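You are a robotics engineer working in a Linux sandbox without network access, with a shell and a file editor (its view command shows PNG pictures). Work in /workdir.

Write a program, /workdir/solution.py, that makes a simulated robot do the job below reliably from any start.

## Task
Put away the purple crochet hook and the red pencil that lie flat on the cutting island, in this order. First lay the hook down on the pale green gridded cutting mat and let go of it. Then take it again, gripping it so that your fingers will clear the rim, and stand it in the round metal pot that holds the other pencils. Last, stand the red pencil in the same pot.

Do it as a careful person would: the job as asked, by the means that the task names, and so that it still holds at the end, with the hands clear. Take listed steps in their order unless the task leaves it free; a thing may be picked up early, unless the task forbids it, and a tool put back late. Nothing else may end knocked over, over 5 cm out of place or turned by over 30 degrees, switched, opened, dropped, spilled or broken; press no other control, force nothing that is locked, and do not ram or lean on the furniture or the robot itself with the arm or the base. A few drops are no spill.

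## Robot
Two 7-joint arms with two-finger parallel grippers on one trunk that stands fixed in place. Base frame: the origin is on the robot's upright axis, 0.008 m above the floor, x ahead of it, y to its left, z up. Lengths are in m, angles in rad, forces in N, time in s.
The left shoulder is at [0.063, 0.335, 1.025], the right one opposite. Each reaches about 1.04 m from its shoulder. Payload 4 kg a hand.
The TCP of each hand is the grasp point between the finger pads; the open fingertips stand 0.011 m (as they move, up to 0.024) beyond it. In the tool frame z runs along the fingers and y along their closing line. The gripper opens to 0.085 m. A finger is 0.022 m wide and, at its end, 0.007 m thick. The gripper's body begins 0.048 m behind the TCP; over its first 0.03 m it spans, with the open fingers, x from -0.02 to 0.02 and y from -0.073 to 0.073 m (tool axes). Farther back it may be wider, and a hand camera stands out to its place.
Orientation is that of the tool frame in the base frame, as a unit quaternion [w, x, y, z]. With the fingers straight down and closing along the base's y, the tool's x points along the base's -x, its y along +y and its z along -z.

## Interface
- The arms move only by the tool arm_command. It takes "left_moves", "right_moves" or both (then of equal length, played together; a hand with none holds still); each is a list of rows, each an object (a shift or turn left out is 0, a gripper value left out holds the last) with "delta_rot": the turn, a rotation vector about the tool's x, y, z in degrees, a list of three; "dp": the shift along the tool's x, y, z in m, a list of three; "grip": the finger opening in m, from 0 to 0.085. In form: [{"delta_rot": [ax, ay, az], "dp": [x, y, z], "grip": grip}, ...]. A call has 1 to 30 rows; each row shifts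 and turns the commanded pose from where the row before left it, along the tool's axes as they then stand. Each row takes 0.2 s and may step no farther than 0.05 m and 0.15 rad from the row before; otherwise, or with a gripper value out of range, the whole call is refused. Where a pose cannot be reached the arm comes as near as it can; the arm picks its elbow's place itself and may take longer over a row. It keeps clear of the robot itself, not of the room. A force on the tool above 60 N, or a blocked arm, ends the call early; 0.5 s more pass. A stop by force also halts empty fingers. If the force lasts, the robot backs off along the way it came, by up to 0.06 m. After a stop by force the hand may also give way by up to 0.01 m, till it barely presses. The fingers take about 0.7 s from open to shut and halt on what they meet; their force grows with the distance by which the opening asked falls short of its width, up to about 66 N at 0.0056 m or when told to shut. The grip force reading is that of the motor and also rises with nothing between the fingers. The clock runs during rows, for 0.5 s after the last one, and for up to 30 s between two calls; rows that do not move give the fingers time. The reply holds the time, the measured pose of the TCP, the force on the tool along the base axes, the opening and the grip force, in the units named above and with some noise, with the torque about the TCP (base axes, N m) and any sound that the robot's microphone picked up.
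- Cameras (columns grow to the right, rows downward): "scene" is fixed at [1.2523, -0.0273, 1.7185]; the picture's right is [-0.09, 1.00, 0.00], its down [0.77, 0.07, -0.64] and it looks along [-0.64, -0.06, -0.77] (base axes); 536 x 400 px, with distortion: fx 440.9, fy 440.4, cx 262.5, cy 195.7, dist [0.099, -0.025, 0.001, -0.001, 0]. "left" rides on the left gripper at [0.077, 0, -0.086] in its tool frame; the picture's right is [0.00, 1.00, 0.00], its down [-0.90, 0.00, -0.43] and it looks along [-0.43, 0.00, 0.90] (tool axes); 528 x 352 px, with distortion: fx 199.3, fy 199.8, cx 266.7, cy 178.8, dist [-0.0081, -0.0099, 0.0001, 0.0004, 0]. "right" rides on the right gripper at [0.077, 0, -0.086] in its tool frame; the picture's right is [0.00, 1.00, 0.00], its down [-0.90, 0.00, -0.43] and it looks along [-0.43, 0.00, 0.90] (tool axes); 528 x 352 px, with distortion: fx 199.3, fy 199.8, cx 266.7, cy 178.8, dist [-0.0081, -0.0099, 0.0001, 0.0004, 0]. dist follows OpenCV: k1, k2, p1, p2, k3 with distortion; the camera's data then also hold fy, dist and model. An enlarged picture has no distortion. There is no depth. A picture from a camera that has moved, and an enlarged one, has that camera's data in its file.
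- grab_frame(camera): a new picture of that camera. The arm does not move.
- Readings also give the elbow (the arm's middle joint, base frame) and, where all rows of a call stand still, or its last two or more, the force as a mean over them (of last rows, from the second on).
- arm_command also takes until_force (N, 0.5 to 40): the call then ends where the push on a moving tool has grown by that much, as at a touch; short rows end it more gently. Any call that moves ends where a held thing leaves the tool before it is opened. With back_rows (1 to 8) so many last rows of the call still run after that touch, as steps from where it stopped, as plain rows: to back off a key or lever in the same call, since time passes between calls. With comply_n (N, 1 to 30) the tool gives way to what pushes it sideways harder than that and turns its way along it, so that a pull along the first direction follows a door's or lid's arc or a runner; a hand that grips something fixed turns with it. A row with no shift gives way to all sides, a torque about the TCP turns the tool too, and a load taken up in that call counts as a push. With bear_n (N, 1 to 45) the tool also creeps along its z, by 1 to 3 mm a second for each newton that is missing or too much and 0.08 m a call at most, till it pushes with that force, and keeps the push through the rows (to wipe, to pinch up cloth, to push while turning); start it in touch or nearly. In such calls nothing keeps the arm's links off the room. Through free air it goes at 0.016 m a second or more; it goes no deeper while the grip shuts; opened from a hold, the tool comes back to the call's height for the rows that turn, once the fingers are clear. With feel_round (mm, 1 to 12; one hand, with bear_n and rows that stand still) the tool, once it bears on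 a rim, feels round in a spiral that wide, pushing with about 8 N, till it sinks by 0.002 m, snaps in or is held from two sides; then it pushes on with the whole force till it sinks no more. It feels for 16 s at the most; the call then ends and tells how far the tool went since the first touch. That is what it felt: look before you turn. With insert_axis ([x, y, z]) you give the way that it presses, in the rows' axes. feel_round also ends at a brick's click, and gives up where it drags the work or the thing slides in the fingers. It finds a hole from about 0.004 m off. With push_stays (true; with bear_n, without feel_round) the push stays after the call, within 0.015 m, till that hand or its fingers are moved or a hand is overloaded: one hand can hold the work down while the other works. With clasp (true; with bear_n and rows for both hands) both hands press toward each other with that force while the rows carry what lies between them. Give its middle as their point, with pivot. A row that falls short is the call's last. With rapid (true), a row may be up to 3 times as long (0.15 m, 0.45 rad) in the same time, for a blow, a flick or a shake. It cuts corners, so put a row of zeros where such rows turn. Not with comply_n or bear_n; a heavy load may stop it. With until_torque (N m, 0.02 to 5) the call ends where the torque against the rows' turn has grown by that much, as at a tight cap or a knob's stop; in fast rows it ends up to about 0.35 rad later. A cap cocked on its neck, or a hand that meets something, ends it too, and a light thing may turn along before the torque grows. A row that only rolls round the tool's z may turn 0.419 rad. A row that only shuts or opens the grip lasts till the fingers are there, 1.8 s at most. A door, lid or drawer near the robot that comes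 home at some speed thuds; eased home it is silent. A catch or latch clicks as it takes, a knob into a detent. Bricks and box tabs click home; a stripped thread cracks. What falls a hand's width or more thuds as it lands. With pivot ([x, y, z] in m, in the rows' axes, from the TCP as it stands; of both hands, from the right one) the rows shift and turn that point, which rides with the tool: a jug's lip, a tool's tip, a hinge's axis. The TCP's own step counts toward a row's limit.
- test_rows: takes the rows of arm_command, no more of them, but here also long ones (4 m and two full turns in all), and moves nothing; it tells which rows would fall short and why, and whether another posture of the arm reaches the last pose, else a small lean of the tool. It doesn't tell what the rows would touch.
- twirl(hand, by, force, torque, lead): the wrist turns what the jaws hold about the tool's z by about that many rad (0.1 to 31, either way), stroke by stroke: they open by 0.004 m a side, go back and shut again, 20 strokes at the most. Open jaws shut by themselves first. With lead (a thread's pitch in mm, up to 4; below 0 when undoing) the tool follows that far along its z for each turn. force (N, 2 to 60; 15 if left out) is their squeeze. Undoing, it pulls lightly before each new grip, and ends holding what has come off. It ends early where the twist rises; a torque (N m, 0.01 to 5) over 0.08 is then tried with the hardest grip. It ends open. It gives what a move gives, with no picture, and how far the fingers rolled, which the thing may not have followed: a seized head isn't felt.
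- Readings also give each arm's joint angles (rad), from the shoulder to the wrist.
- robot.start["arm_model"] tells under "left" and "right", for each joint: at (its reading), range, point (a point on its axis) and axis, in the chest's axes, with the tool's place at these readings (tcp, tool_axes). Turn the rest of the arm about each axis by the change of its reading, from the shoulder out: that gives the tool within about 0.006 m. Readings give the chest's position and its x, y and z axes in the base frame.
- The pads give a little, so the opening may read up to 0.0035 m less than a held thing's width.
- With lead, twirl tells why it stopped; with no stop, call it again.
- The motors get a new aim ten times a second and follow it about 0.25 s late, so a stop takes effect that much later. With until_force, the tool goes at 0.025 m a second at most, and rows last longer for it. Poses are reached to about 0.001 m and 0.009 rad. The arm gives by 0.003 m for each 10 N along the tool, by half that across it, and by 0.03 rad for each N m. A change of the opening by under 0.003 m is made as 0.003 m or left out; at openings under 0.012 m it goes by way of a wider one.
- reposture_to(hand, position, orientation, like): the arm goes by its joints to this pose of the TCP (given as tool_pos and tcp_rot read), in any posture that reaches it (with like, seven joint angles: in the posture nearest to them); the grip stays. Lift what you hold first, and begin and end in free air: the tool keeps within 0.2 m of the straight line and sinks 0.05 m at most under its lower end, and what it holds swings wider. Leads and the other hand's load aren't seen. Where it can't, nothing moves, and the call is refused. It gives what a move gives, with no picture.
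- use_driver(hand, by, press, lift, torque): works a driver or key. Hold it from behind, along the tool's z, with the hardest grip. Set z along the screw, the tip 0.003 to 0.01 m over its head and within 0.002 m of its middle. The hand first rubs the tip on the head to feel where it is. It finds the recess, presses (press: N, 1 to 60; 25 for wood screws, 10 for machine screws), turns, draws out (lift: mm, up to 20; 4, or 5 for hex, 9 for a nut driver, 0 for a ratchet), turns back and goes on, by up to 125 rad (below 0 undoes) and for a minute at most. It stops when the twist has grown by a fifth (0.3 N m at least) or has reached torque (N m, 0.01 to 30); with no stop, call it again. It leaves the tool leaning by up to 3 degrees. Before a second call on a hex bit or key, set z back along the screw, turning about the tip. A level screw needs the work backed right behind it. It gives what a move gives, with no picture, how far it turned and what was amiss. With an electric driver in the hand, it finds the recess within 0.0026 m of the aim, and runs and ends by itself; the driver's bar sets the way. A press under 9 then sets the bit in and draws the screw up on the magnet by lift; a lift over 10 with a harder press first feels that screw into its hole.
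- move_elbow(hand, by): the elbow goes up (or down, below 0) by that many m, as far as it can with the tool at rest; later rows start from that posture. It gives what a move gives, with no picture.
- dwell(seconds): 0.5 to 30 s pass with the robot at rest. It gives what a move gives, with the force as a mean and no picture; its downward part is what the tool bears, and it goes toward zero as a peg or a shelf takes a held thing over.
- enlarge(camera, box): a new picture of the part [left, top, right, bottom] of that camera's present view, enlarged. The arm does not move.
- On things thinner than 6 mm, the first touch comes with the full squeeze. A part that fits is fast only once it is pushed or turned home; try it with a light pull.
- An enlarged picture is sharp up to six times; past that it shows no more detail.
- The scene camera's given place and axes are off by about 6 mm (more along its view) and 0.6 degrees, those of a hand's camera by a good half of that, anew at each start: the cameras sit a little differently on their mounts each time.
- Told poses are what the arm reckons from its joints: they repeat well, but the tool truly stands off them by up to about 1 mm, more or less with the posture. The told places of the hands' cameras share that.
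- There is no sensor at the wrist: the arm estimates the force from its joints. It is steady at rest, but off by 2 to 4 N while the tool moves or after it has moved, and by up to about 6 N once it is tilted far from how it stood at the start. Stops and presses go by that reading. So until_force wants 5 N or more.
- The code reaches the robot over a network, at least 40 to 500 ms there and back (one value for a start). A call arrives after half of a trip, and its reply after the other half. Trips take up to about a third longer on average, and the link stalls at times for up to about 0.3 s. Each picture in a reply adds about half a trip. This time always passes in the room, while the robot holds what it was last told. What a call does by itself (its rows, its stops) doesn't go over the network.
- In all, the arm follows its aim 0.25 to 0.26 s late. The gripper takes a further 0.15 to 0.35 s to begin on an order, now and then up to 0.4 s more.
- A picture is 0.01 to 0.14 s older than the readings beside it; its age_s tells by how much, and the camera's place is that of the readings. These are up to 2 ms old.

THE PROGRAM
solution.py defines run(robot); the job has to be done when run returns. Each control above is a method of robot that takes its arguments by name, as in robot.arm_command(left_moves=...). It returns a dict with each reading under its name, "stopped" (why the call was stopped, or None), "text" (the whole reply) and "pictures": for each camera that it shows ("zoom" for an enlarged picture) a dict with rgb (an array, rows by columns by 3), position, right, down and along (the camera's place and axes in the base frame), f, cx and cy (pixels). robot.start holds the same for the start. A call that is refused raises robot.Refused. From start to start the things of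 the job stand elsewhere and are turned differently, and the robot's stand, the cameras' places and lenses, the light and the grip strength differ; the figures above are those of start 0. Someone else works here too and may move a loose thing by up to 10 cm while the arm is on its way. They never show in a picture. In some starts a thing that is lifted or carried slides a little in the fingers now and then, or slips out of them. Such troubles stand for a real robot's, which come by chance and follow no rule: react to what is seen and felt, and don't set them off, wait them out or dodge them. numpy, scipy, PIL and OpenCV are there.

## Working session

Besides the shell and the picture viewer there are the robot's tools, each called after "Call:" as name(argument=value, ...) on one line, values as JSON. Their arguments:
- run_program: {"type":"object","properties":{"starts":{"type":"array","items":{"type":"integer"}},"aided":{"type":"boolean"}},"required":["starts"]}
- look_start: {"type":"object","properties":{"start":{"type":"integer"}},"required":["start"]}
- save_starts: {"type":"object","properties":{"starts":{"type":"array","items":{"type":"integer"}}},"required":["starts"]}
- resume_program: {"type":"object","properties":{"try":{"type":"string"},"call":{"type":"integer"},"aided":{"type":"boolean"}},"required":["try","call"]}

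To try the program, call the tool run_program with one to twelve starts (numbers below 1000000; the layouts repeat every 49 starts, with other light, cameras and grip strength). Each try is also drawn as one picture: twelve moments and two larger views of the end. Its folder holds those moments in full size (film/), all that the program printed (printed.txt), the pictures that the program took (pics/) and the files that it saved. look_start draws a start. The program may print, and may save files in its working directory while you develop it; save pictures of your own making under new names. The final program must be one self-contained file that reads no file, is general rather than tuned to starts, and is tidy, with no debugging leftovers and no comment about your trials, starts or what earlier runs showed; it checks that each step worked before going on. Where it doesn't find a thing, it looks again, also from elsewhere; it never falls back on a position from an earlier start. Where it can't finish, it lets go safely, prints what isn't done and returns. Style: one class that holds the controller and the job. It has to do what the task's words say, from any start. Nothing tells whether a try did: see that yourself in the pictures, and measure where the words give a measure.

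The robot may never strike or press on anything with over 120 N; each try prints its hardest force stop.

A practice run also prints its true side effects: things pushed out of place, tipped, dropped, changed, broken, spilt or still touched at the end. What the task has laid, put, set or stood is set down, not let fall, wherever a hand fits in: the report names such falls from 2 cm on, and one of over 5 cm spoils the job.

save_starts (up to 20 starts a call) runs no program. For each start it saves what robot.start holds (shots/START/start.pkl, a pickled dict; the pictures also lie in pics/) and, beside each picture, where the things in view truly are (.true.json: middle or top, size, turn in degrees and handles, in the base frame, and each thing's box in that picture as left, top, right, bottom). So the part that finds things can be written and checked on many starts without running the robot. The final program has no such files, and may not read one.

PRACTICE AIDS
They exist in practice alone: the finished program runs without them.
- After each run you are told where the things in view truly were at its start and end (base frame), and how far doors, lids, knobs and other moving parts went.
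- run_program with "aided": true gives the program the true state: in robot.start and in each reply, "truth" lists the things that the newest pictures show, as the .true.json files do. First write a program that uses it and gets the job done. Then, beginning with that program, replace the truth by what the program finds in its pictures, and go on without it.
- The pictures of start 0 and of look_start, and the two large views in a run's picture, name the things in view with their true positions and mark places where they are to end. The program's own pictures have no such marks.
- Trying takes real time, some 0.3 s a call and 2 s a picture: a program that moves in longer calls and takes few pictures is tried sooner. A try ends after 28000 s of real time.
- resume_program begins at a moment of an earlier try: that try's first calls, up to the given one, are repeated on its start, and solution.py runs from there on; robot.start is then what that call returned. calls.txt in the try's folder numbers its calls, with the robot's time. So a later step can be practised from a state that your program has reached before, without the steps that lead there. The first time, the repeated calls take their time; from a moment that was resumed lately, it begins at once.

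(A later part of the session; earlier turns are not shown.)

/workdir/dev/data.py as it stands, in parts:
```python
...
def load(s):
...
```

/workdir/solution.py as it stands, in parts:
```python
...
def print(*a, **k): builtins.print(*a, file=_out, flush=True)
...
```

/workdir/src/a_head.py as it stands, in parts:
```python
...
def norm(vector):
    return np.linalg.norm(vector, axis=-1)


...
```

View /workdir/runs/016_start18/film.png

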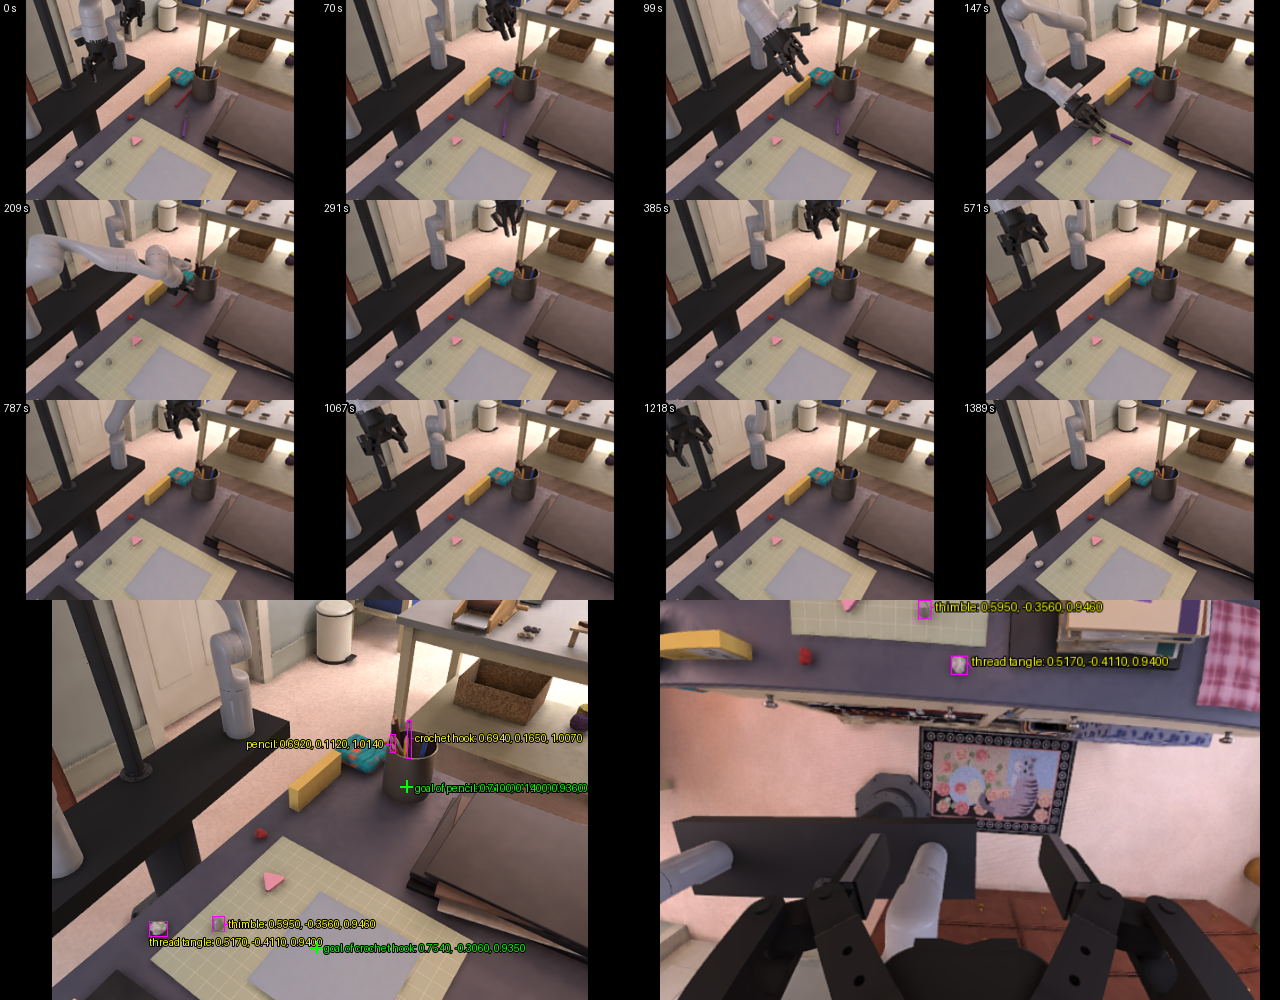

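```bash
cd /workdir && grep "MOVED" runs/016_start18/dbg.txt | head -12 | cut -c1-150; grep "find_standing pencil" runs/016_start18/dbg.txt | cut -d' ' -f5 | tr '\n' ' '; echo; grep -h "find_standing pencil" runs/01[246]_*/dbg.txt | cut -d' ' -f5 | sort | tr '\n' ' '; head -8 runs/016_start18/dbg.txt | cut -c1-170; cat dev/pencils.py
```

```text
[34 74] MOVED crochet hook [0.726, -0.061, 0.938] 22.0 -> [0.764, -0.023, 0.938] 23.0 0 /pick/travel
[120 226] MOVED fabric bolt [0.667, -0.001, 0.643] -93.0 -> [0.629, -0.339, 0.586] -93.0 0 /lay
[149 284] MOVED red [0.709, 0.118, 1.008] 168.0 -> [0.692, 0.112, 1.014] 140.0 16 /inspect_pot/glimpse_pot
[149 284] MOVED red [0.692, 0.112, 1.014] 140.0 -> [0.709, 0.118, 1.008] 168.0 29 /inspect_pot/glimpse_pot
[150 284] MOVED red [0.709, 0.118, 1.008] 168.0 -> [0.692, 0.112, 1.014] 140.0 16 /inspect_pot/travel
[150 284] MOVED red [0.692, 0.112, 1.014] 140.0 -> [0.709, 0.118, 1.008] 168.0 29 /inspect_pot/travel
[151 292] MOVED red [0.709, 0.118, 1.008] 168.0 -> [0.692, 0.112, 1.014] 140.0 16 /inspect_pot/travel
[151 292] MOVED red [0.692, 0.112, 1.014] 140.0 -> [0.709, 0.118, 1.008] 168.0 29 /inspect_pot/travel
[152 293] MOVED red [0.709, 0.118, 1.008] 168.0 -> [0.692, 0.112, 1.014] 140.0 16 /inspect_pot/travel
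[152 293] MOVED red [0.692, 0.112, 1.014] 140.0 -> [0.709, 0.118, 1.008] 168.0 29 /inspect_pot/travel
[153 295] MOVED red [0.709, 0.118, 1.008] 168.0 -> [0.692, 0.112, 1.014] 140.0 16 /inspect_pot
[153 295] MOVED red [0.692, 0.112, 1.014] 140.0 -> [0.709, 0.118, 1.008] 168.0 29 /inspect_pot
0.31 0.37 0.39 0.39 0.39 0.40 0.40 0.37 0.38 0.39 0.39 0.38 0.40 0.39 0.40 0.39 0.40 0.38 0.39 0.40 0.38 0.39 0.39 0.39 0.39 0.39 0.38 0.39 0.39 0.39 0.40 
0.31 0.31 0.32 0.32 0.33 0.34 0.36 0.36 0.37 0.37 0.37 0.38 0.38 0.38 0.38 0.38 0.39 0.39 0.39 0.39 0.39 0.39 0.39 0.39 0.39 0.39 0.39 0.39 0.39 0.39 0.39 0.39 0.40 0.40 0.40 0.40 0.40 0.40 0.40 0.40 0.60 0.62 0.70 0.71 0.76 0.77 0.77 0.79 0.80 0.81 0.82 0.83 0.84 0.84 0.84 0.84 0.85 0.85 0.86 0.87 0.89 0.89 0.90 0.90 0.91 0.92 0.92 0.94 0.96 [19 21] find_pot [0.712  0.138  0.9275] [0.6  0.26] [ 0.   1.  -4.5]
[19 21] find_rod hook [ 0.7539 -0.1284  0.933   1.9528  0.    ] [10.   10.    0.99  0.27] err al 0.1 ac -0.8 z -5.0 an -0.1
[19 21] find_rod pencil [0.6497 0.0008 0.9315 1.5226 0.    ] [11.   11.    0.98  0.08] err al -0.3 ac -0.5 z -4.5 an -0.8
[20 21] find_pot [0.709  0.141  0.9275] [0.49 0.25] [-3.   4.  -4.5]
[31 63] find_pot [0.712  0.138  0.9275] [0.57 0.28] [ 0.   1.  -4.5]
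[31 63] find_pencils 6
[31 63] choose_grasp hook left reach 0.014 turn 180 pitch 40 roll 0 [ 0.1 15.1]
[34 74] MOVED crochet hook [0.726, -0.061, 0.938] 22.0 -> [0.764, -0.023, 0.938] 23.0 0 /pick/travel
import pickle,sys,numpy as np
np.set_printoptions(precision=0,suppress=True,linewidth=200)
d=sys.argv[1]
start,log,keep=pickle.load(open(d+'/log.pkl','rb')); last={}
pot=np.array([t for t in start['truth'] if t['name']=='pencil pot'][0]['centre'])
for i,(n,k,r,tag) in enumerate([(0,0,start,'')]+log):
    for t in r.get('truth',[]):
        if 'centre' in t and t['name'] in('pencil','crochet hook','pencil pot') and np.linalg.norm(t['centre'][:2]-pot[:2])<0.06:
            key=(t['name'],tuple(t['size']),)
            c=(t['centre']-pot)*1000
            if key in last and any(np.linalg.norm(c-o)<3 for o in last[key][-3:]): continue
            last.setdefault(key,[]).append(c); print(i,tag[-18:],t['name'],t['size'][2],c,t['yaw'],t['tilt'],t['foot_top_z'])
```

```bash
cd /workdir && sed -n 141,149p runs/016_start18/calls.txt; cat > dev/peek.py <<'EOF'
import numpy as np, cv2
def run(robot):
    T={}; ims=[]
    for cam in ('scene','left','right'):
        r=robot.grab_frame(camera=cam)
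        if cam=='scene':
            p=r['pictures'][cam]; pot=np.array([t for t in r['truth'] if t['name']=='pencil pot' and 'centre' in t][0]['centre'])
            v=np.array([p['right'],p['down'],p['along']])@(pot+[0,0,.06]-p['position']); u=v[:2]/v[2]*p['f']+[p['cx'],p['cy']]
            z=robot.enlarge(camera=cam,box=[int(u[0]-66),int(u[1]-50),int(u[0]+66),int(u[1]+50)]); ims.append(z['pictures']['zoom']['rgb'])
        else: ims.append(r['pictures'][cam]['rgb'])
        for t in r['truth']:
            if 'centre' in t and t['name'] in ('pencil','crochet hook','pencil pot'): T[tuple(t['centre'])]=t
    cv2.imwrite('peek.jpg',np.hstack([cv2.resize(i,(528,380)) for i in ims])[...,::-1])
    for t in sorted(T.values(),key=lambda t:t['size'][2]):
        print(t['name'],t['size'][2],((np.array(t['centre'])-pot)*1000).round(),t['yaw'],t['tilt'],t['foot_top_z'])
    print(pot)
EOF
cp dev/peek.py solution.py
```

```text
141 268.6 s arm_command
142 268.8 s enlarge
143 269.1 s enlarge
144 274.9 s arm_command
145 278.6 s arm_command
146 279.9 s arm_command
147 283.0 s arm_command
148 283.9 s arm_command
149 284.1 s enlarge
```

Call:
resume_program(try="016_start18", call=143, aided=true)

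```text
start 18: the program ran to its end; ended at 270 s after 4 calls; force stops 0; side effects: pencil is still touched; picture: runs/017_start18/film.png
truly, at the start (base frame, m): crochet hook middle [0.726, -0.061, 0.938], turned 22.0 degrees; cutting mat top [0.754, -0.306, 0.935], turned 176.0 degrees; pencil middle [0.653, 0.081, 0.936], turned 178.0 degrees; thread tangle middle [0.528, -0.151, 0.94], turned -121.0 degrees; marking chalk middle [0.619, -0.239, 0.939], turned -164.0 degrees; pin box middle [0.545, 0.028, 0.962], turned -4.0 degrees; thimble middle [0.595, -0.356, 0.946], turned 176.0 degrees; thread tangle middle [0.517, -0.411, 0.94], turned -119.0 degrees; pencil middle [0.678, 0.15, 1.022], turned 176.0 degrees; pencil middle [0.677, 0.128, 1.019], turned 175.0 degrees; thread catcher middle [0.599, 0.265, 0.803], turned 176.0 degrees; pencil middle [0.719, 0.099, 1.024], turned 176.0 degrees; pencil middle [0.723, 0.175, 1.02], turned 176.0 degrees; pencil pot middle [0.712, 0.137, 0.992], turned 176.0 degrees; cutting mat middle [0.754, -0.306, 0.934], turned 176.0 degrees; near island drawer middle [0.639, -0.187, 0.776], slid to 0.0 (shut 0.0, open 0.312)
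truly, at the end (base frame, m): crochet hook middle [0.695, 0.162, 1.008], turned -140.0 degrees; cutting mat top [0.754, -0.306, 0.935], turned 176.0 degrees; pencil middle [0.696, 0.143, 1.22], turned 149.0 degrees; pencil middle [0.678, 0.15, 1.022], turned 176.0 degrees; pencil middle [0.677, 0.128, 1.019], turned 176.0 degrees; pencil middle [0.719, 0.099, 1.024], turned 176.0 degrees; pencil middle [0.746, 0.117, 1.028], turned 176.0 degrees; pencil middle [0.723, 0.175, 1.02], turned 176.0 degrees; pencil middle [0.747, 0.153, 1.016], turned 176.0 degrees; pencil pot middle [0.713, 0.137, 0.992], turned 176.0 degrees; pin box middle [0.545, 0.028, 0.962], turned -4.0 degrees; thread tangle middle [0.517, -0.411, 0.94], turned -119.0 degrees; thread catcher middle [0.599, 0.265, 0.803], turned 176.0 degrees; thimble middle [0.595, -0.356, 0.946], turned 176.0 degrees
truly, parts that move: near island drawer slides from 0 (shut) to 312 (open) mm: 0 at the start, 0 to 0 on the way, 0 at the end
crochet hook 0.011 [-18.  25.  16.] -140.0 107 [0.936, 1.079]
pencil pot 0.12 [0. 0. 0.] 176.0 0 [0.932, 1.052]
pencil 0.16 [-17.   6. 228.] 149.0 13 [1.14, 1.299]
pencil 0.16 [34. 16. 24.] 176.0 8 [0.936, 1.096]
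pencil 0.168 [-36.  -9.  27.] 176.0 13 [0.936, 1.102]
pencil 0.168 [10. 38. 28.] 176.0 9 [0.936, 1.104]
pencil 0.176 [-35.  13.  30.] 176.0 14 [0.936, 1.109]
pencil 0.176 [  6. -38.  32.] 176.0 9 [0.936, 1.112]
pencil 0.184 [ 33. -20.  36.] 176.0 8 [0.936, 1.12]
[0.713 0.137 0.992]
```

Call:
resume_program(try="016_start18", call=145, aided=true)

```text
start 18: the program ran to its end; ended at 280 s after 4 calls; force stops 0; side effects: pencil is still touched; picture: runs/018_start18/film.png
truly, at the start (base frame, m): crochet hook middle [0.726, -0.061, 0.938], turned 22.0 degrees; cutting mat top [0.754, -0.306, 0.935], turned 176.0 degrees; pencil middle [0.653, 0.081, 0.936], turned 178.0 degrees; thread tangle middle [0.528, -0.151, 0.94], turned -121.0 degrees; marking chalk middle [0.619, -0.239, 0.939], turned -164.0 degrees; pin box middle [0.545, 0.028, 0.962], turned -4.0 degrees; thimble middle [0.595, -0.356, 0.946], turned 176.0 degrees; thread tangle middle [0.517, -0.411, 0.94], turned -119.0 degrees; pencil middle [0.678, 0.15, 1.022], turned 176.0 degrees; pencil middle [0.677, 0.128, 1.019], turned 175.0 degrees; thread catcher middle [0.599, 0.265, 0.803], turned 176.0 degrees; pencil middle [0.719, 0.099, 1.024], turned 176.0 degrees; pencil middle [0.723, 0.175, 1.02], turned 176.0 degrees; pencil pot middle [0.712, 0.137, 0.992], turned 176.0 degrees; cutting mat middle [0.754, -0.306, 0.934], turned 176.0 degrees; near island drawer middle [0.639, -0.187, 0.776], slid to 0.0 (shut 0.0, open 0.312)
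truly, at the end (base frame, m): crochet hook middle [0.695, 0.162, 1.008], turned -140.0 degrees; cutting mat top [0.754, -0.306, 0.935], turned 176.0 degrees; pencil middle [0.697, 0.111, 1.015], turned 150.0 degrees; pencil middle [0.677, 0.128, 1.019], turned 176.0 degrees; pencil middle [0.719, 0.099, 1.024], turned 176.0 degrees; pencil middle [0.678, 0.15, 1.022], turned 176.0 degrees; pencil middle [0.746, 0.117, 1.028], turned 177.0 degrees; pencil pot middle [0.713, 0.137, 0.992], turned 176.0 degrees; pencil middle [0.723, 0.175, 1.02], turned 176.0 degrees; pencil middle [0.747, 0.153, 1.016], turned 176.0 degrees; pin box middle [0.545, 0.028, 0.962], turned -4.0 degrees; thread catcher middle [0.599, 0.265, 0.803], turned 176.0 degrees; thread tangle middle [0.528, -0.151, 0.94], turned -121.0 degrees; marking chalk middle [0.619, -0.239, 0.939], turned -164.0 degrees; pattern portfolio middle [1.008, 0.032, 0.968], turned -169.0 degrees; pattern portfolio middle [0.999, 0.03, 0.938], turned -177.0 degrees
truly, parts that move: near island drawer slides from 0 (shut) to 312 (open) mm: 0 at the start, 0 to 0 on the way, 0 at the end
crochet hook 0.011 [-18.  25.  16.] -140.0 107 [0.936, 1.079]
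pencil pot 0.12 [0. 0. 0.] 176.0 0 [0.932, 1.052]
pencil 0.16 [-15. -26.  23.] 150.0 15 [0.936, 1.093]
pencil 0.16 [34. 16. 24.] 176.0 8 [0.936, 1.096]
pencil 0.16 [-16. -26.  23.] 150.0 15 [0.936, 1.093]
pencil 0.168 [-36.  -9.  27.] 176.0 13 [0.936, 1.102]
pencil 0.168 [11. 38. 28.] 176.0 9 [0.936, 1.104]
pencil 0.168 [10. 38. 28.] 176.0 9 [0.936, 1.104]
pencil 0.176 [  6. -38.  32.] 176.0 9 [0.936, 1.112]
pencil 0.176 [-35.  13.  30.] 176.0 14 [0.936, 1.109]
pencil 0.184 [ 33. -20.  36.] 177.0 8 [0.936, 1.12]
[0.713 0.137 0.992]
```

Call:
resume_program(try="016_start18", call=146, aided=true)

```text
start 18: the program ran to its end; ended at 281 s after 4 calls; force stops 0; side effects: pencil pot is still touched; picture: runs/019_start18/film.png
truly, at the start (base frame, m): crochet hook middle [0.726, -0.061, 0.938], turned 22.0 degrees; cutting mat top [0.754, -0.306, 0.935], turned 176.0 degrees; pencil middle [0.653, 0.081, 0.936], turned 178.0 degrees; thread tangle middle [0.528, -0.151, 0.94], turned -121.0 degrees; marking chalk middle [0.619, -0.239, 0.939], turned -164.0 degrees; pin box middle [0.545, 0.028, 0.962], turned -4.0 degrees; thimble middle [0.595, -0.356, 0.946], turned 176.0 degrees; thread tangle middle [0.517, -0.411, 0.94], turned -119.0 degrees; pencil middle [0.678, 0.15, 1.022], turned 176.0 degrees; pencil middle [0.677, 0.128, 1.019], turned 175.0 degrees; thread catcher middle [0.599, 0.265, 0.803], turned 176.0 degrees; pencil middle [0.719, 0.099, 1.024], turned 176.0 degrees; pencil middle [0.723, 0.175, 1.02], turned 176.0 degrees; pencil pot middle [0.712, 0.137, 0.992], turned 176.0 degrees; cutting mat middle [0.754, -0.306, 0.934], turned 176.0 degrees; near island drawer middle [0.639, -0.187, 0.776], slid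 to 0.0 (shut 0.0, open 0.312)
truly, at the end (base frame, m): crochet hook middle [0.695, 0.165, 1.008], turned -143.0 degrees; cutting mat top [0.754, -0.306, 0.935], turned 176.0 degrees; pencil middle [0.694, 0.112, 1.015], turned 143.0 degrees; pencil middle [0.713, 0.101, 1.025], turned 173.0 degrees; pencil middle [0.675, 0.133, 1.02], turned 174.0 degrees; pencil middle [0.677, 0.154, 1.023], turned 174.0 degrees; pencil middle [0.744, 0.118, 1.028], turned 173.0 degrees; pencil pot middle [0.711, 0.14, 0.993], turned 173.0 degrees; pencil middle [0.746, 0.154, 1.016], turned 173.0 degrees; pencil middle [0.725, 0.176, 1.02], turned 173.0 degrees; pin box middle [0.545, 0.028, 0.962], turned -4.0 degrees; thread catcher middle [0.599, 0.265, 0.803], turned 176.0 degrees; thread tangle middle [0.528, -0.151, 0.94], turned -121.0 degrees; marking chalk middle [0.619, -0.239, 0.939], turned -164.0 degrees; pattern portfolio middle [1.008, 0.032, 0.968], turned -169.0 degrees; pattern portfolio middle [0.999, 0.03, 0.938], turned -177.0 degrees
truly, parts that move: near island drawer slides from 0 (shut) to 312 (open) mm: 0 at the start, 0 to 0 on the way, 0 at the end
crochet hook 0.011 [-16.  25.  15.] -143.0 107 [0.937, 1.079]
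pencil pot 0.12 [0. 0. 0.] 173.0 1 [0.932, 1.053]
pencil 0.16 [-17. -28.  22.] 143.0 15 [0.937, 1.093]
pencil 0.16 [35. 14. 23.] 173.0 9 [0.936, 1.096]
pencil 0.168 [-36.  -7.  27.] 174.0 13 [0.937, 1.103]
pencil 0.168 [14. 36. 27.] 173.0 10 [0.936, 1.104]
pencil 0.176 [  2. -39.  32.] 173.0 8 [0.937, 1.112]
pencil 0.176 [-34.  14.  30.] 174.0 14 [0.936, 1.11]
pencil 0.184 [ 33. -22.  35.] 173.0 8 [0.936, 1.12]
[0.711 0.14  0.993]
```

```bash
cd /workdir && python3 -c "
import cv2,numpy as np
cv2.imwrite('view/a.jpg',np.vstack([cv2.imread('runs/%s_start18/peek.jpg'%n)[:,:1056] for n in ('018','019')]))"
```

```text
(no output)
```

View /workdir/view/a.jpg

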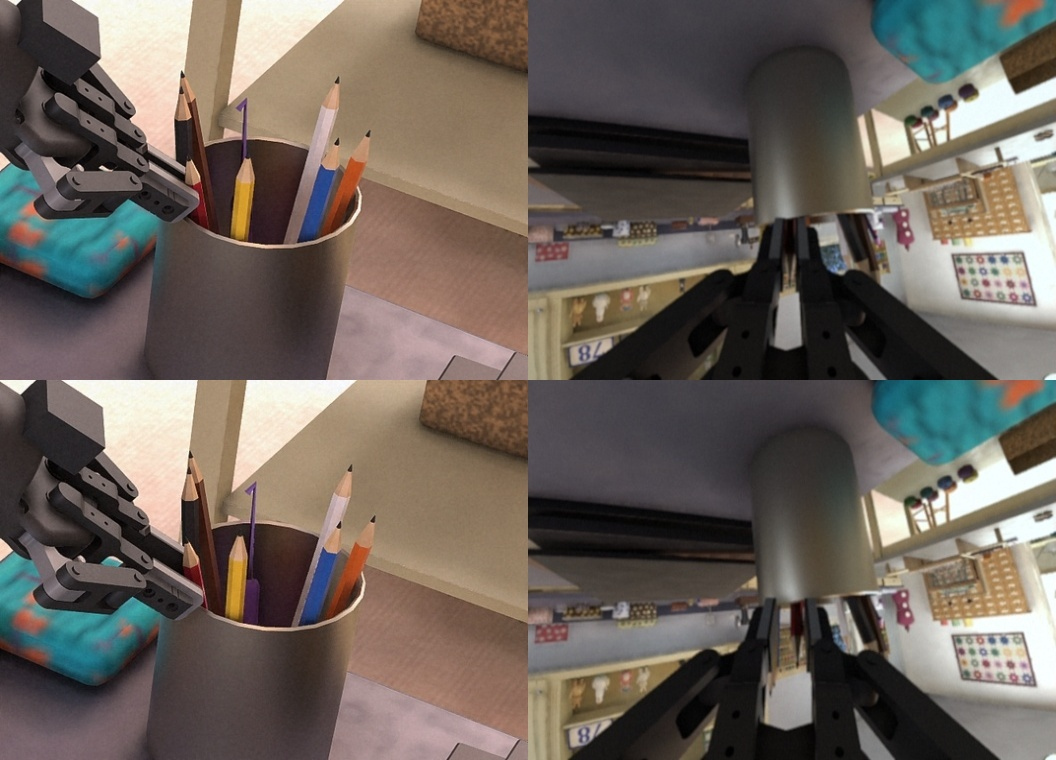

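Call:
resume_program(try="016_start18", call=155, aided=true)

```text
start 18: the program ran to its end; ended at 298 s after 4 calls; force stops 0; side effects: pencil was pushed out of place; pencil was pushed out of place; picture: runs/020_start18/film.png
truly, at the start (base frame, m): crochet hook middle [0.726, -0.061, 0.938], turned 22.0 degrees; cutting mat top [0.754, -0.306, 0.935], turned 176.0 degrees; pencil middle [0.653, 0.081, 0.936], turned 178.0 degrees; thread tangle middle [0.528, -0.151, 0.94], turned -121.0 degrees; marking chalk middle [0.619, -0.239, 0.939], turned -164.0 degrees; pin box middle [0.545, 0.028, 0.962], turned -4.0 degrees; thimble middle [0.595, -0.356, 0.946], turned 176.0 degrees; thread tangle middle [0.517, -0.411, 0.94], turned -119.0 degrees; pencil middle [0.678, 0.15, 1.022], turned 176.0 degrees; pencil middle [0.677, 0.128, 1.019], turned 175.0 degrees; thread catcher middle [0.599, 0.265, 0.803], turned 176.0 degrees; pencil middle [0.719, 0.099, 1.024], turned 176.0 degrees; pencil middle [0.723, 0.175, 1.02], turned 176.0 degrees; pencil pot middle [0.712, 0.137, 0.992], turned 176.0 degrees; cutting mat middle [0.754, -0.306, 0.934], turned 176.0 degrees; near island drawer middle [0.639, -0.187, 0.776], slid to 0.0 (shut 0.0, open 0.312)
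truly, at the end (base frame, m): crochet hook middle [0.694, 0.165, 1.007], turned -144.0 degrees; cutting mat top [0.754, -0.306, 0.935], turned 176.0 degrees; pencil pot top [0.71, 0.14, 0.936], turned 172.0 degrees; pencil middle [0.692, 0.112, 1.014], turned 140.0 degrees; pencil middle [0.676, 0.156, 1.023], turned 173.0 degrees; pencil middle [0.674, 0.135, 1.019], turned 173.0 degrees; pencil middle [0.701, 0.132, 1.013], turned 148.0 degrees; pencil middle [0.741, 0.114, 1.028], turned 173.0 degrees; pencil middle [0.713, 0.101, 1.024], turned 172.0 degrees; pencil middle [0.709, 0.118, 1.008], turned 168.0 degrees; pencil pot middle [0.71, 0.14, 0.992], turned 172.0 degrees; pin box middle [0.545, 0.028, 0.962], turned -4.0 degrees; thread catcher middle [0.599, 0.265, 0.803], turned 176.0 degrees; thread tangle middle [0.517, -0.411, 0.94], turned -119.0 degrees; thimble middle [0.595, -0.356, 0.946], turned 176.0 degrees
truly, parts that move: near island drawer slides from 0 (shut) to 312 (open) mm: 0 at the start, 0 to 0 on the way, 0 at the end
crochet hook 0.011 [-16.  25.  15.] -144.0 107 [0.936, 1.079]
pencil pot 0.12 [0. 0. 0.] 172.0 0 [0.932, 1.052]
pencil 0.16 [-18. -28.  22.] 140.0 16 [0.936, 1.092]
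pencil 0.16 [ -1. -22.  16.] 168.0 29 [0.936, 1.081]
pencil 0.168 [-36.  -5.  27.] 173.0 14 [0.936, 1.101]
pencil 0.168 [-9. -8. 21.] 148.0 26 [0.936, 1.09]
pencil 0.176 [-34.  16.  31.] 173.0 13 [0.936, 1.11]
pencil 0.176 [  3. -39.  32.] 172.0 9 [0.936, 1.112]
pencil 0.184 [ 31. -26.  36.] 173.0 9 [0.936, 1.12]
[0.71  0.14  0.992]
```

```bash
cd /workdir && cp runs/020_start18/peek.jpg view/a.jpg; for d in runs/01[246]_*; do z=$(grep -m1 find_pot $d/dbg.txt | sed 's/.* \([-0-9.]*\) *\]$/\1/'); echo -n "$z:"; grep -B1 "touch.*dz" $d/dbg.txt | grep check_hold | awk '{printf "%s%s ", substr($4,1,1),$9}'; echo -n "| "; done
```

```text
-0.4:h2.4 p3.5 | 0.1:h-0.8 | -2.9:h2.9 p6.6 | -2.1:h3.2 p3.7 | -1.1:h0.2 p3.0 | -3.2:h4.0 p6.7 | 0.3:h1.1 p2.8 | 2.2:h-1.5 p4.6 | -1.3:h-0.2 p2.1 | -0.6:h1.2 p4.6 | -1.3:h2.2 p3.0 | -2.2:h2.5 p4.7 | -3.:h4.8 p5.8 | -1.9:h1.2 p4.1 | -2.5:h1.7 p2.0 | -0.1:h1.1 p4.2 | 1.5:h-2.0 p3.7 | -2.6:h2.7 p7.1 | -2.3:h0.9 p2.6 | -1.:h1.9 p3.4 | -0.7:h-1.6 p2.3 | -4.5:h5.6 p4.7 | -2.5:h5.0 p7.3 | 0.2:h0.3 p4.6 | -4.2:h4.5 p5.4 | -0.3:h1.9 p3.9 | 0.5:h1.6 p2.5 | -4.7:h3.8 p8.1 | -3.1:h3.7 p6.2 | -2.6:h2.1 p4.3 | 
```

View /workdir/view/a.jpg

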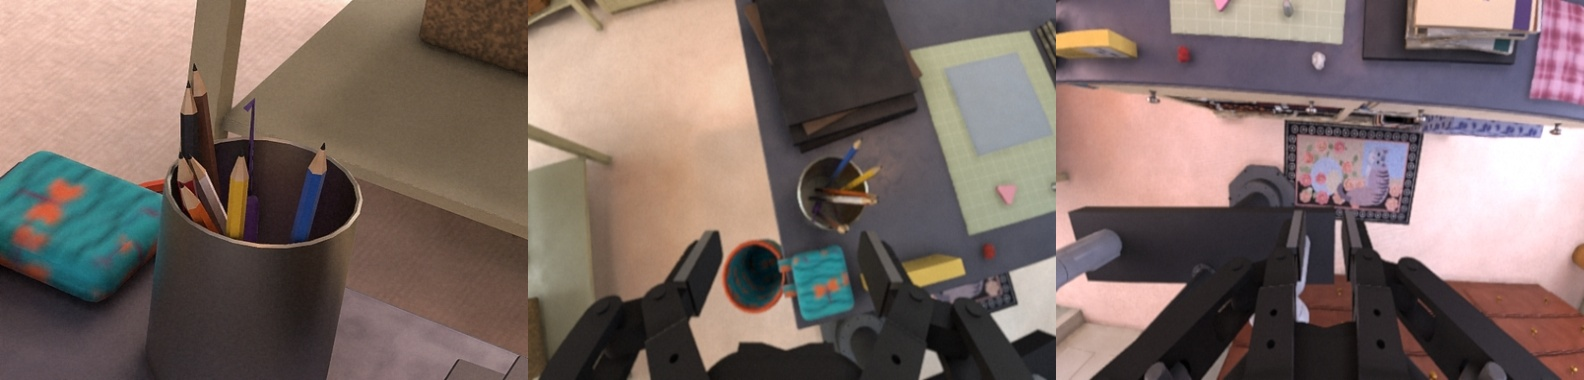

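```bash
cd /workdir && cat > dev/potmove.py <<'EOF'
import pickle,sys,os,numpy as np
np.set_printoptions(precision=0,suppress=True,linewidth=200)
for d in sys.argv[1:]:
    if not os.path.exists(d+'/log.pkl'): continue
    try: start,log,keep=pickle.load(open(d+'/log.pkl','rb'))
    except Exception: continue
    ref=None; out=[]; pens=None
    for i,(n,k,r,tag) in enumerate(log,1):
        T=r.get('truth',[])
        for t in T:
            if t['name']=='pencil pot' and 'centre' in t:
                c=np.array(t['centre'])*1000
                if ref is None: ref=(c,t['yaw'])
                if np.linalg.norm(c-ref[0])>1.3 or abs(t['yaw']-ref[1])>1.5 or t['tilt']>0: out.append('%d %s pot %s %d %d'%(i,tag[-14:],c-ref[0],t['yaw']-ref[1],t['tilt'])); ref=(c,t['yaw'])
        if ref is None: continue
        P=[(t['size'][2],np.array(t['centre'])*1000) for t in T if t['name']=='pencil' and 'centre' in t and t['size'][2]>0.161]
        if pens is None and len(P)==5: pens=P
        elif pens:
            for s,c in P:
                k=min(range(5),key=lambda k:np.linalg.norm(pens[k][1]-c)+1e5*abs(pens[k][0]-s))
                if np.linalg.norm(pens[k][1]-c)>2.1: out.append('%d %s pen %s'%(i,tag[-14:],c-pens[k][1])); pens[k]=(s,c)
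    print(d,' | '.join(out[:7]))
EOF
python3 dev/potmove.py runs/016_* runs/012_*; grep -h "touch.*dz" runs/01[246]_*/dbg.txt | sed 's/.*touch \(.\).*dz/\1/' | tr '\n' ' '
```

```text
runs/016_start14 
runs/016_start15 
runs/016_start16 
runs/016_start20 
runs/016_start21 207 /stand/travel pen [ 10. -48.  -9.] | 207 /stand/travel pen [28. 12. -3.] | 208 /stand/travel pen [-29. -12.   3.] | 208 /stand/travel pen [28. 11. -3.] | 208 /stand/travel pen [-2.  2. -3.] | 209 nd/glimpse_pot pen [-28. -11.   3.] | 209 nd/glimpse_pot pen [28. 11. -3.]
runs/016_start23 
runs/016_start24 
runs/016_start25 
runs/016_start26 
runs/016_start27 
runs/016_start28 
runs/012_start1 
runs/012_start17 114 /stand pot [ 35. -13.   0.] 2 0 | 114 /stand pen [-10.  35.   1.] | 114 /stand pen [ 35. -13.   0.] | 114 /stand pen [ 46. -48.  -1.] | 114 /stand pen [ 40. -37.  -8.] | 114 /stand pen [ 32. -22.  -1.] | 115 /stand/touch pot [-2.  0.  0.] 0 0
runs/012_start19 94 /stand/touch pot [ 1. -1.  0.] 0 0 | 147 /stand/touch pen [ 1. -2.  0.] | 147 /stand/touch pen [ 2. -1.  0.] | 147 /stand/touch pen [ 2. -1.  0.]
runs/012_start2 133 /stand pot [ 1. -3.  0.] 3 0 | 133 /stand pen [ 1. -3.  0.] | 133 /stand pen [ 3. -9.  0.] | 133 /stand pen [  0. -10.  -1.] | 133 /stand pen [ 2. -2.  0.] | 133 /stand pen [-1. -3.  0.]
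runs/012_start22 
runs/012_start3 
runs/012_start4 
runs/012_start7 
T -1.0 T -2.4 T 4.1 T 6.3 T -0.7 T 3.9 T -0.5 T 3.7 T 2.6 T -1.4 T 0.3 T -2.3 T 0.8 T -1.0 T 0.8 T -5.2 T 2.5 T 1.8 T 1.1 T -3.2 T 1.3 T -0.7 T 1.0 T -1.0 T -0.3 T -2.1 T 0.8 T -0.4 T 1.3 T 2.1 T 0.0 T -2.8 T 2.1 T -4.8 T 0.2 T -3.3 T 1.9 T -0.1 T 0.3 T -1.7 T 3.8 T -1.3 T 2.5 T 0.7 T -0.4 T -3.0 T 1.8 T 17.4 T 0.2 T 0.9 T -0.3 T -2.0 T -1.2 T -2.9 T 4.1 T -2.2 T 0.1 T -1.9 T -0.4 T -1.8 
```

```bash
cd /workdir && grep -v "^the \|MOVED red\|find_pot" runs/016_start21/dbg.txt | cut -c1-150 | tail -n 28; python3 dev/pencils.py runs/016_start21 | tail -n +8 | head -16
```

```text
[154 295] check_hold hook w0.0061 centre err al 0.3 ac -2.2 y 0.4
[157 307] touch True [ 0.453 -0.033  1.082  2.798 -0.562  0.022] F[1.0, -0.4, 0.6] dz 1.8
[161 311] MOVED crochet hook [0.457, -0.03, 1.009] -110.0 -> [0.461, -0.032, 1.009] -110.0 88 /inspect_pot/travel
[170 326] find_standing hook 0.61
[170 326] find_pencils 6
   FINAL hook [10. -4. 17.] span 0.146 90
[170 326] choose_grasp pencil right reach 0.040 turn 180 pitch 0 roll 0 [ 0.  22.2]
[175 340] confirm pencil [ 0.5942 -0.066   0.9362 -3.0143  0.    ] [0.99 0.06] err al -1.9 ac -0.6 z 0.2 an 0.3
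[176 342] MOVED fabric bolt [0.932, -0.034, 0.586] 6.0 -> [0.592, -0.05, 0.643] 6.0 0 /pick
[177 345] touch True [ 0.554 -0.071  0.956  0.126 -0.004  0.006] F[0.5, -0.5, 0.4]
[182 354] check_hold pencil w0.0087 centre err al 1.5 ac -0.3 y 0.0
[184 359] touch True [ 0.619 -0.048  0.956 -0.947 -0.001 -0.002] F[0.8, -1.6, 1.6]
[188 363] confirm pencil [ 0.6433 -0.0805  0.9362  2.2008  0.    ] [0.99 1.06] err al -2.0 ac -1.3 z 0.2 an 0.1
[188 363] choose_grasp pencil left reach 0.138 turn 180 pitch 40 roll 0 [ 0.8 10.3]
[195 383] confirm pencil [ 0.6441 -0.0836  0.9362  2.1955  0.    ] [0.98 0.96] err al -5.0 ac -0.5 z 0.2 an -0.2
[197 388] touch True [ 0.559  0.034  0.958 -0.948  0.699 -0.001] F[1.6, -1.5, 2.0]
[205 403] measure_hold pencil True [12.15  0.78  0.5 ] true swing 11.6
[205 403] check_hold pencil w0.0080 centre err al 4.8 ac -10.9 y -0.2
[205 403] !! /stand: the pencil has turned in the fingers (np.float64(12.146705256773432), np.float32(0.7841487), np.float64(0.49592169936822383))
[210 419] measure_hold pencil True [14.44  0.79  0.49] true swing 14.3
[210 419] check_hold pencil w0.0076 centre err al 4.6 ac -2.0 y 0.5
[213 428] touch True [ 0.4   -0.02   1.099 -2.445 -0.725 -0.175] F[-1.7, -2.2, -1.1] dz 17.4
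[231 455] find_standing hook 0.63
[231 455] find_standing pencil 0.60
[231 455] find_pencils 6
   FINAL hook [10. -4. 17.] span 0.146 90
   FINAL pencil [-35.  10.  23.] span 0.157 13
END 459.8 233 standing {'hook', 'pencil'} cpu 92.551086598
150 /stand/travel crochet hook 0.011 [ 35. -19. 210.] -140.0 61 [1.136, 1.268]
151 /stand/travel crochet hook 0.011 [  2.   3. 224.] -110.0 92 [1.142, 1.289]
155 /stand crochet hook 0.011 [ 17. -10.  33.] -111.0 85 [0.952, 1.099]
157 /stand/touch crochet hook 0.011 [17. -8. 17.] -110.0 85 [0.936, 1.082]
158 /stand crochet hook 0.011 [14. -6. 17.] -110.0 87 [0.936, 1.082]
159 /stand crochet hook 0.011 [ 9. -4. 17.] -110.0 91 [0.936, 1.082]
203 /stand/travel pencil 0.16 [-12.   1. 234.] -21.0 22 [1.15, 1.302]
207 /stand/travel pencil 0.16 [ -3.  35. 139.] -132.0 47 [1.073, 1.19]
207 /stand/travel pencil 0.184 [ 25. -12.  26.] -89.0 29 [0.935, 1.101]
207 /stand/travel pencil 0.176 [ 21. -24.  27.] -78.0 21 [0.935, 1.103]
208 /stand/travel pencil 0.16 [-24.  25. 225.] 98.0 23 [1.141, 1.293]
208 /stand/travel pencil 0.16 [-21.  31.  23.] -85.0 8 [0.936, 1.095]
208 /stand/travel pencil 0.184 [ 23. -10.  23.] -93.0 33 [0.935, 1.095]
211 /stand pencil 0.16 [-19.  16.  48.] 99.0 12 [0.96, 1.119]
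212 /stand pencil 0.16 [-22.  16.  46.] 100.0 12 [0.958, 1.117]
212 /stand pencil 0.176 [-10. -36.  31.] -85.0 13 [0.936, 1.11]
```

```bash
cd /workdir && cat dev/arm.py; python3 dev/arm.py runs/016_start21 201 215 left | cut -c1-260; python3 - <<'EOF'
import pickle
start,log,keep=pickle.load(open('runs/016_start21/log.pkl','rb'))
for i in (206,207,208): print(i,log[i-1][2]['text'][-330:].replace('\n','; '))
print(keep['pot'],keep['top'])
EOF
```

```text
import pickle,sys,numpy as np
from scipy.spatial.transform import Rotation
np.set_printoptions(precision=3,suppress=True,linewidth=200)
d=sys.argv[1]; a,b,h=int(sys.argv[2]),int(sys.argv[3]),sys.argv[4]
start,log,keep=pickle.load(open(d+'/log.pkl','rb'))
for i,(n,k,r,tag) in enumerate(log,1):
    if a<=i<=b and h+'_tool_pos' in r and n!='enlarge' and n!='test_rows':
        tcp=np.array(r[h+'_tool_pos']); R=Rotation.from_quat(np.roll(r[h+'_tcp_rot'],-1)).as_matrix()
        print(i,tag[-14:],r['clock'],'tcp',tcp,'wr',tcp-0.309*R[:,2],'el',np.array(r[h+'_elbow']),np.round(r[h+'_joint angles'],1),r[h+'_contact_force'],(r['stopped'] or '')[:30])
202 /stand/travel 400.3 tcp [0.525 0.047 1.219] wr [0.515 0.195 1.49 ] el [0.215 0.229 1.403] [ 0.6  0.4  0.7  0.9 -0.8  1.7 -1.5] [1.7, -1.5, -0.6] 
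203 /stand/travel 402.9 tcp [0.423 0.016 1.28 ] wr [0.356 0.273 1.437] el [0.051 0.349 1.445] [ 0.8 -0.1  0.6  1.6 -1.   1.2 -1.7] [2.9, -1.9, 1.3] 
207 /stand/travel 411.7 tcp [0.411 0.016 1.192] wr [0.344 0.017 1.493] el [0.125 0.233 1.429] [ 1.   0.3  0.3  1.1  0.1  1.6 -0.4] [-0.5, -2.3, -1.4] 
208 /stand/travel 418.8 tcp [0.389 0.    1.277] wr [ 0.177 -0.058  1.494] el [0.092 0.239 1.434] [1.3 0.2 0.  1.1 0.8 1.7 1.2] [-1.3, -3.2, -2.1] 
211 /stand 425.1 tcp [ 0.401 -0.02   1.103] wr [ 0.214 -0.119  1.328] el [0.117 0.169 1.409] [1.3 0.4 0.  1.4 0.7 1.5 1. ] [-1.1, -2.5, 4.3] 
212 /stand 426.1 tcp [ 0.399 -0.02   1.101] wr [ 0.215 -0.12   1.328] el [0.118 0.168 1.409] [1.3 0.4 0.  1.4 0.7 1.5 1. ] [-0.4, -1.9, 5.8] 
213 /stand/touch 427.7 tcp [ 0.4   -0.02   1.099] wr [ 0.217 -0.121  1.327] el [0.119 0.167 1.408] [1.3 0.4 0.  1.4 0.7 1.5 1. ] [-1.7, -2.2, -1.1] stopped in row 4 (left hand): 
214 /stand 429.8 tcp [ 0.399 -0.021  1.1  ] wr [ 0.215 -0.121  1.328] el [0.119 0.167 1.408] [1.3 0.4 0.  1.4 0.7 1.5 1. ] [-1.1, -2.2, -1.2] 
215 /stand 432.8 tcp [ 0.394 -0.011  1.168] wr [ 0.198 -0.095  1.392] el [0.105 0.204 1.424] [1.3 0.3 0.  1.3 0.8 1.6 1.1] [-2.3, -1.0, -0.4] 
206 every row is in reach
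207 01, 0.02]; right_grip_width: 0.0239; right_grip_force: 0.1; right_joint angles: [-0.675, -0.162, -0.18, 1.325, -0.124, 1.801, 0.454]; right_elbow: [0.003, -0.2909, 1.44]; left joints allow a turn about the tool's z of: [3.491, -2.793]; chest position: [0.0001, 0.0, 1.025]; chest axes: [[1.0, 0.0, 0.0], [0.0, 1.0, 0.0], [0.0, 0.0, 1.0]]
208 03, -0.06]; right_grip_width: 0.0239; right_grip_force: 0.1; right_joint angles: [-0.675, -0.162, -0.18, 1.325, -0.124, 1.801, 0.454]; right_elbow: [0.003, -0.2909, 1.44]; left joints allow a turn about the tool's z of: [1.92, -4.363]; chest position: [0.0001, 0.0, 1.025]; chest axes: [[1.0, 0.0, 0.0], [0.0, 1.0, 0.0], [0.0, 0.0, 1.0]]
[ 0.445      -0.027       0.93215323] 0.9321532251928003
```

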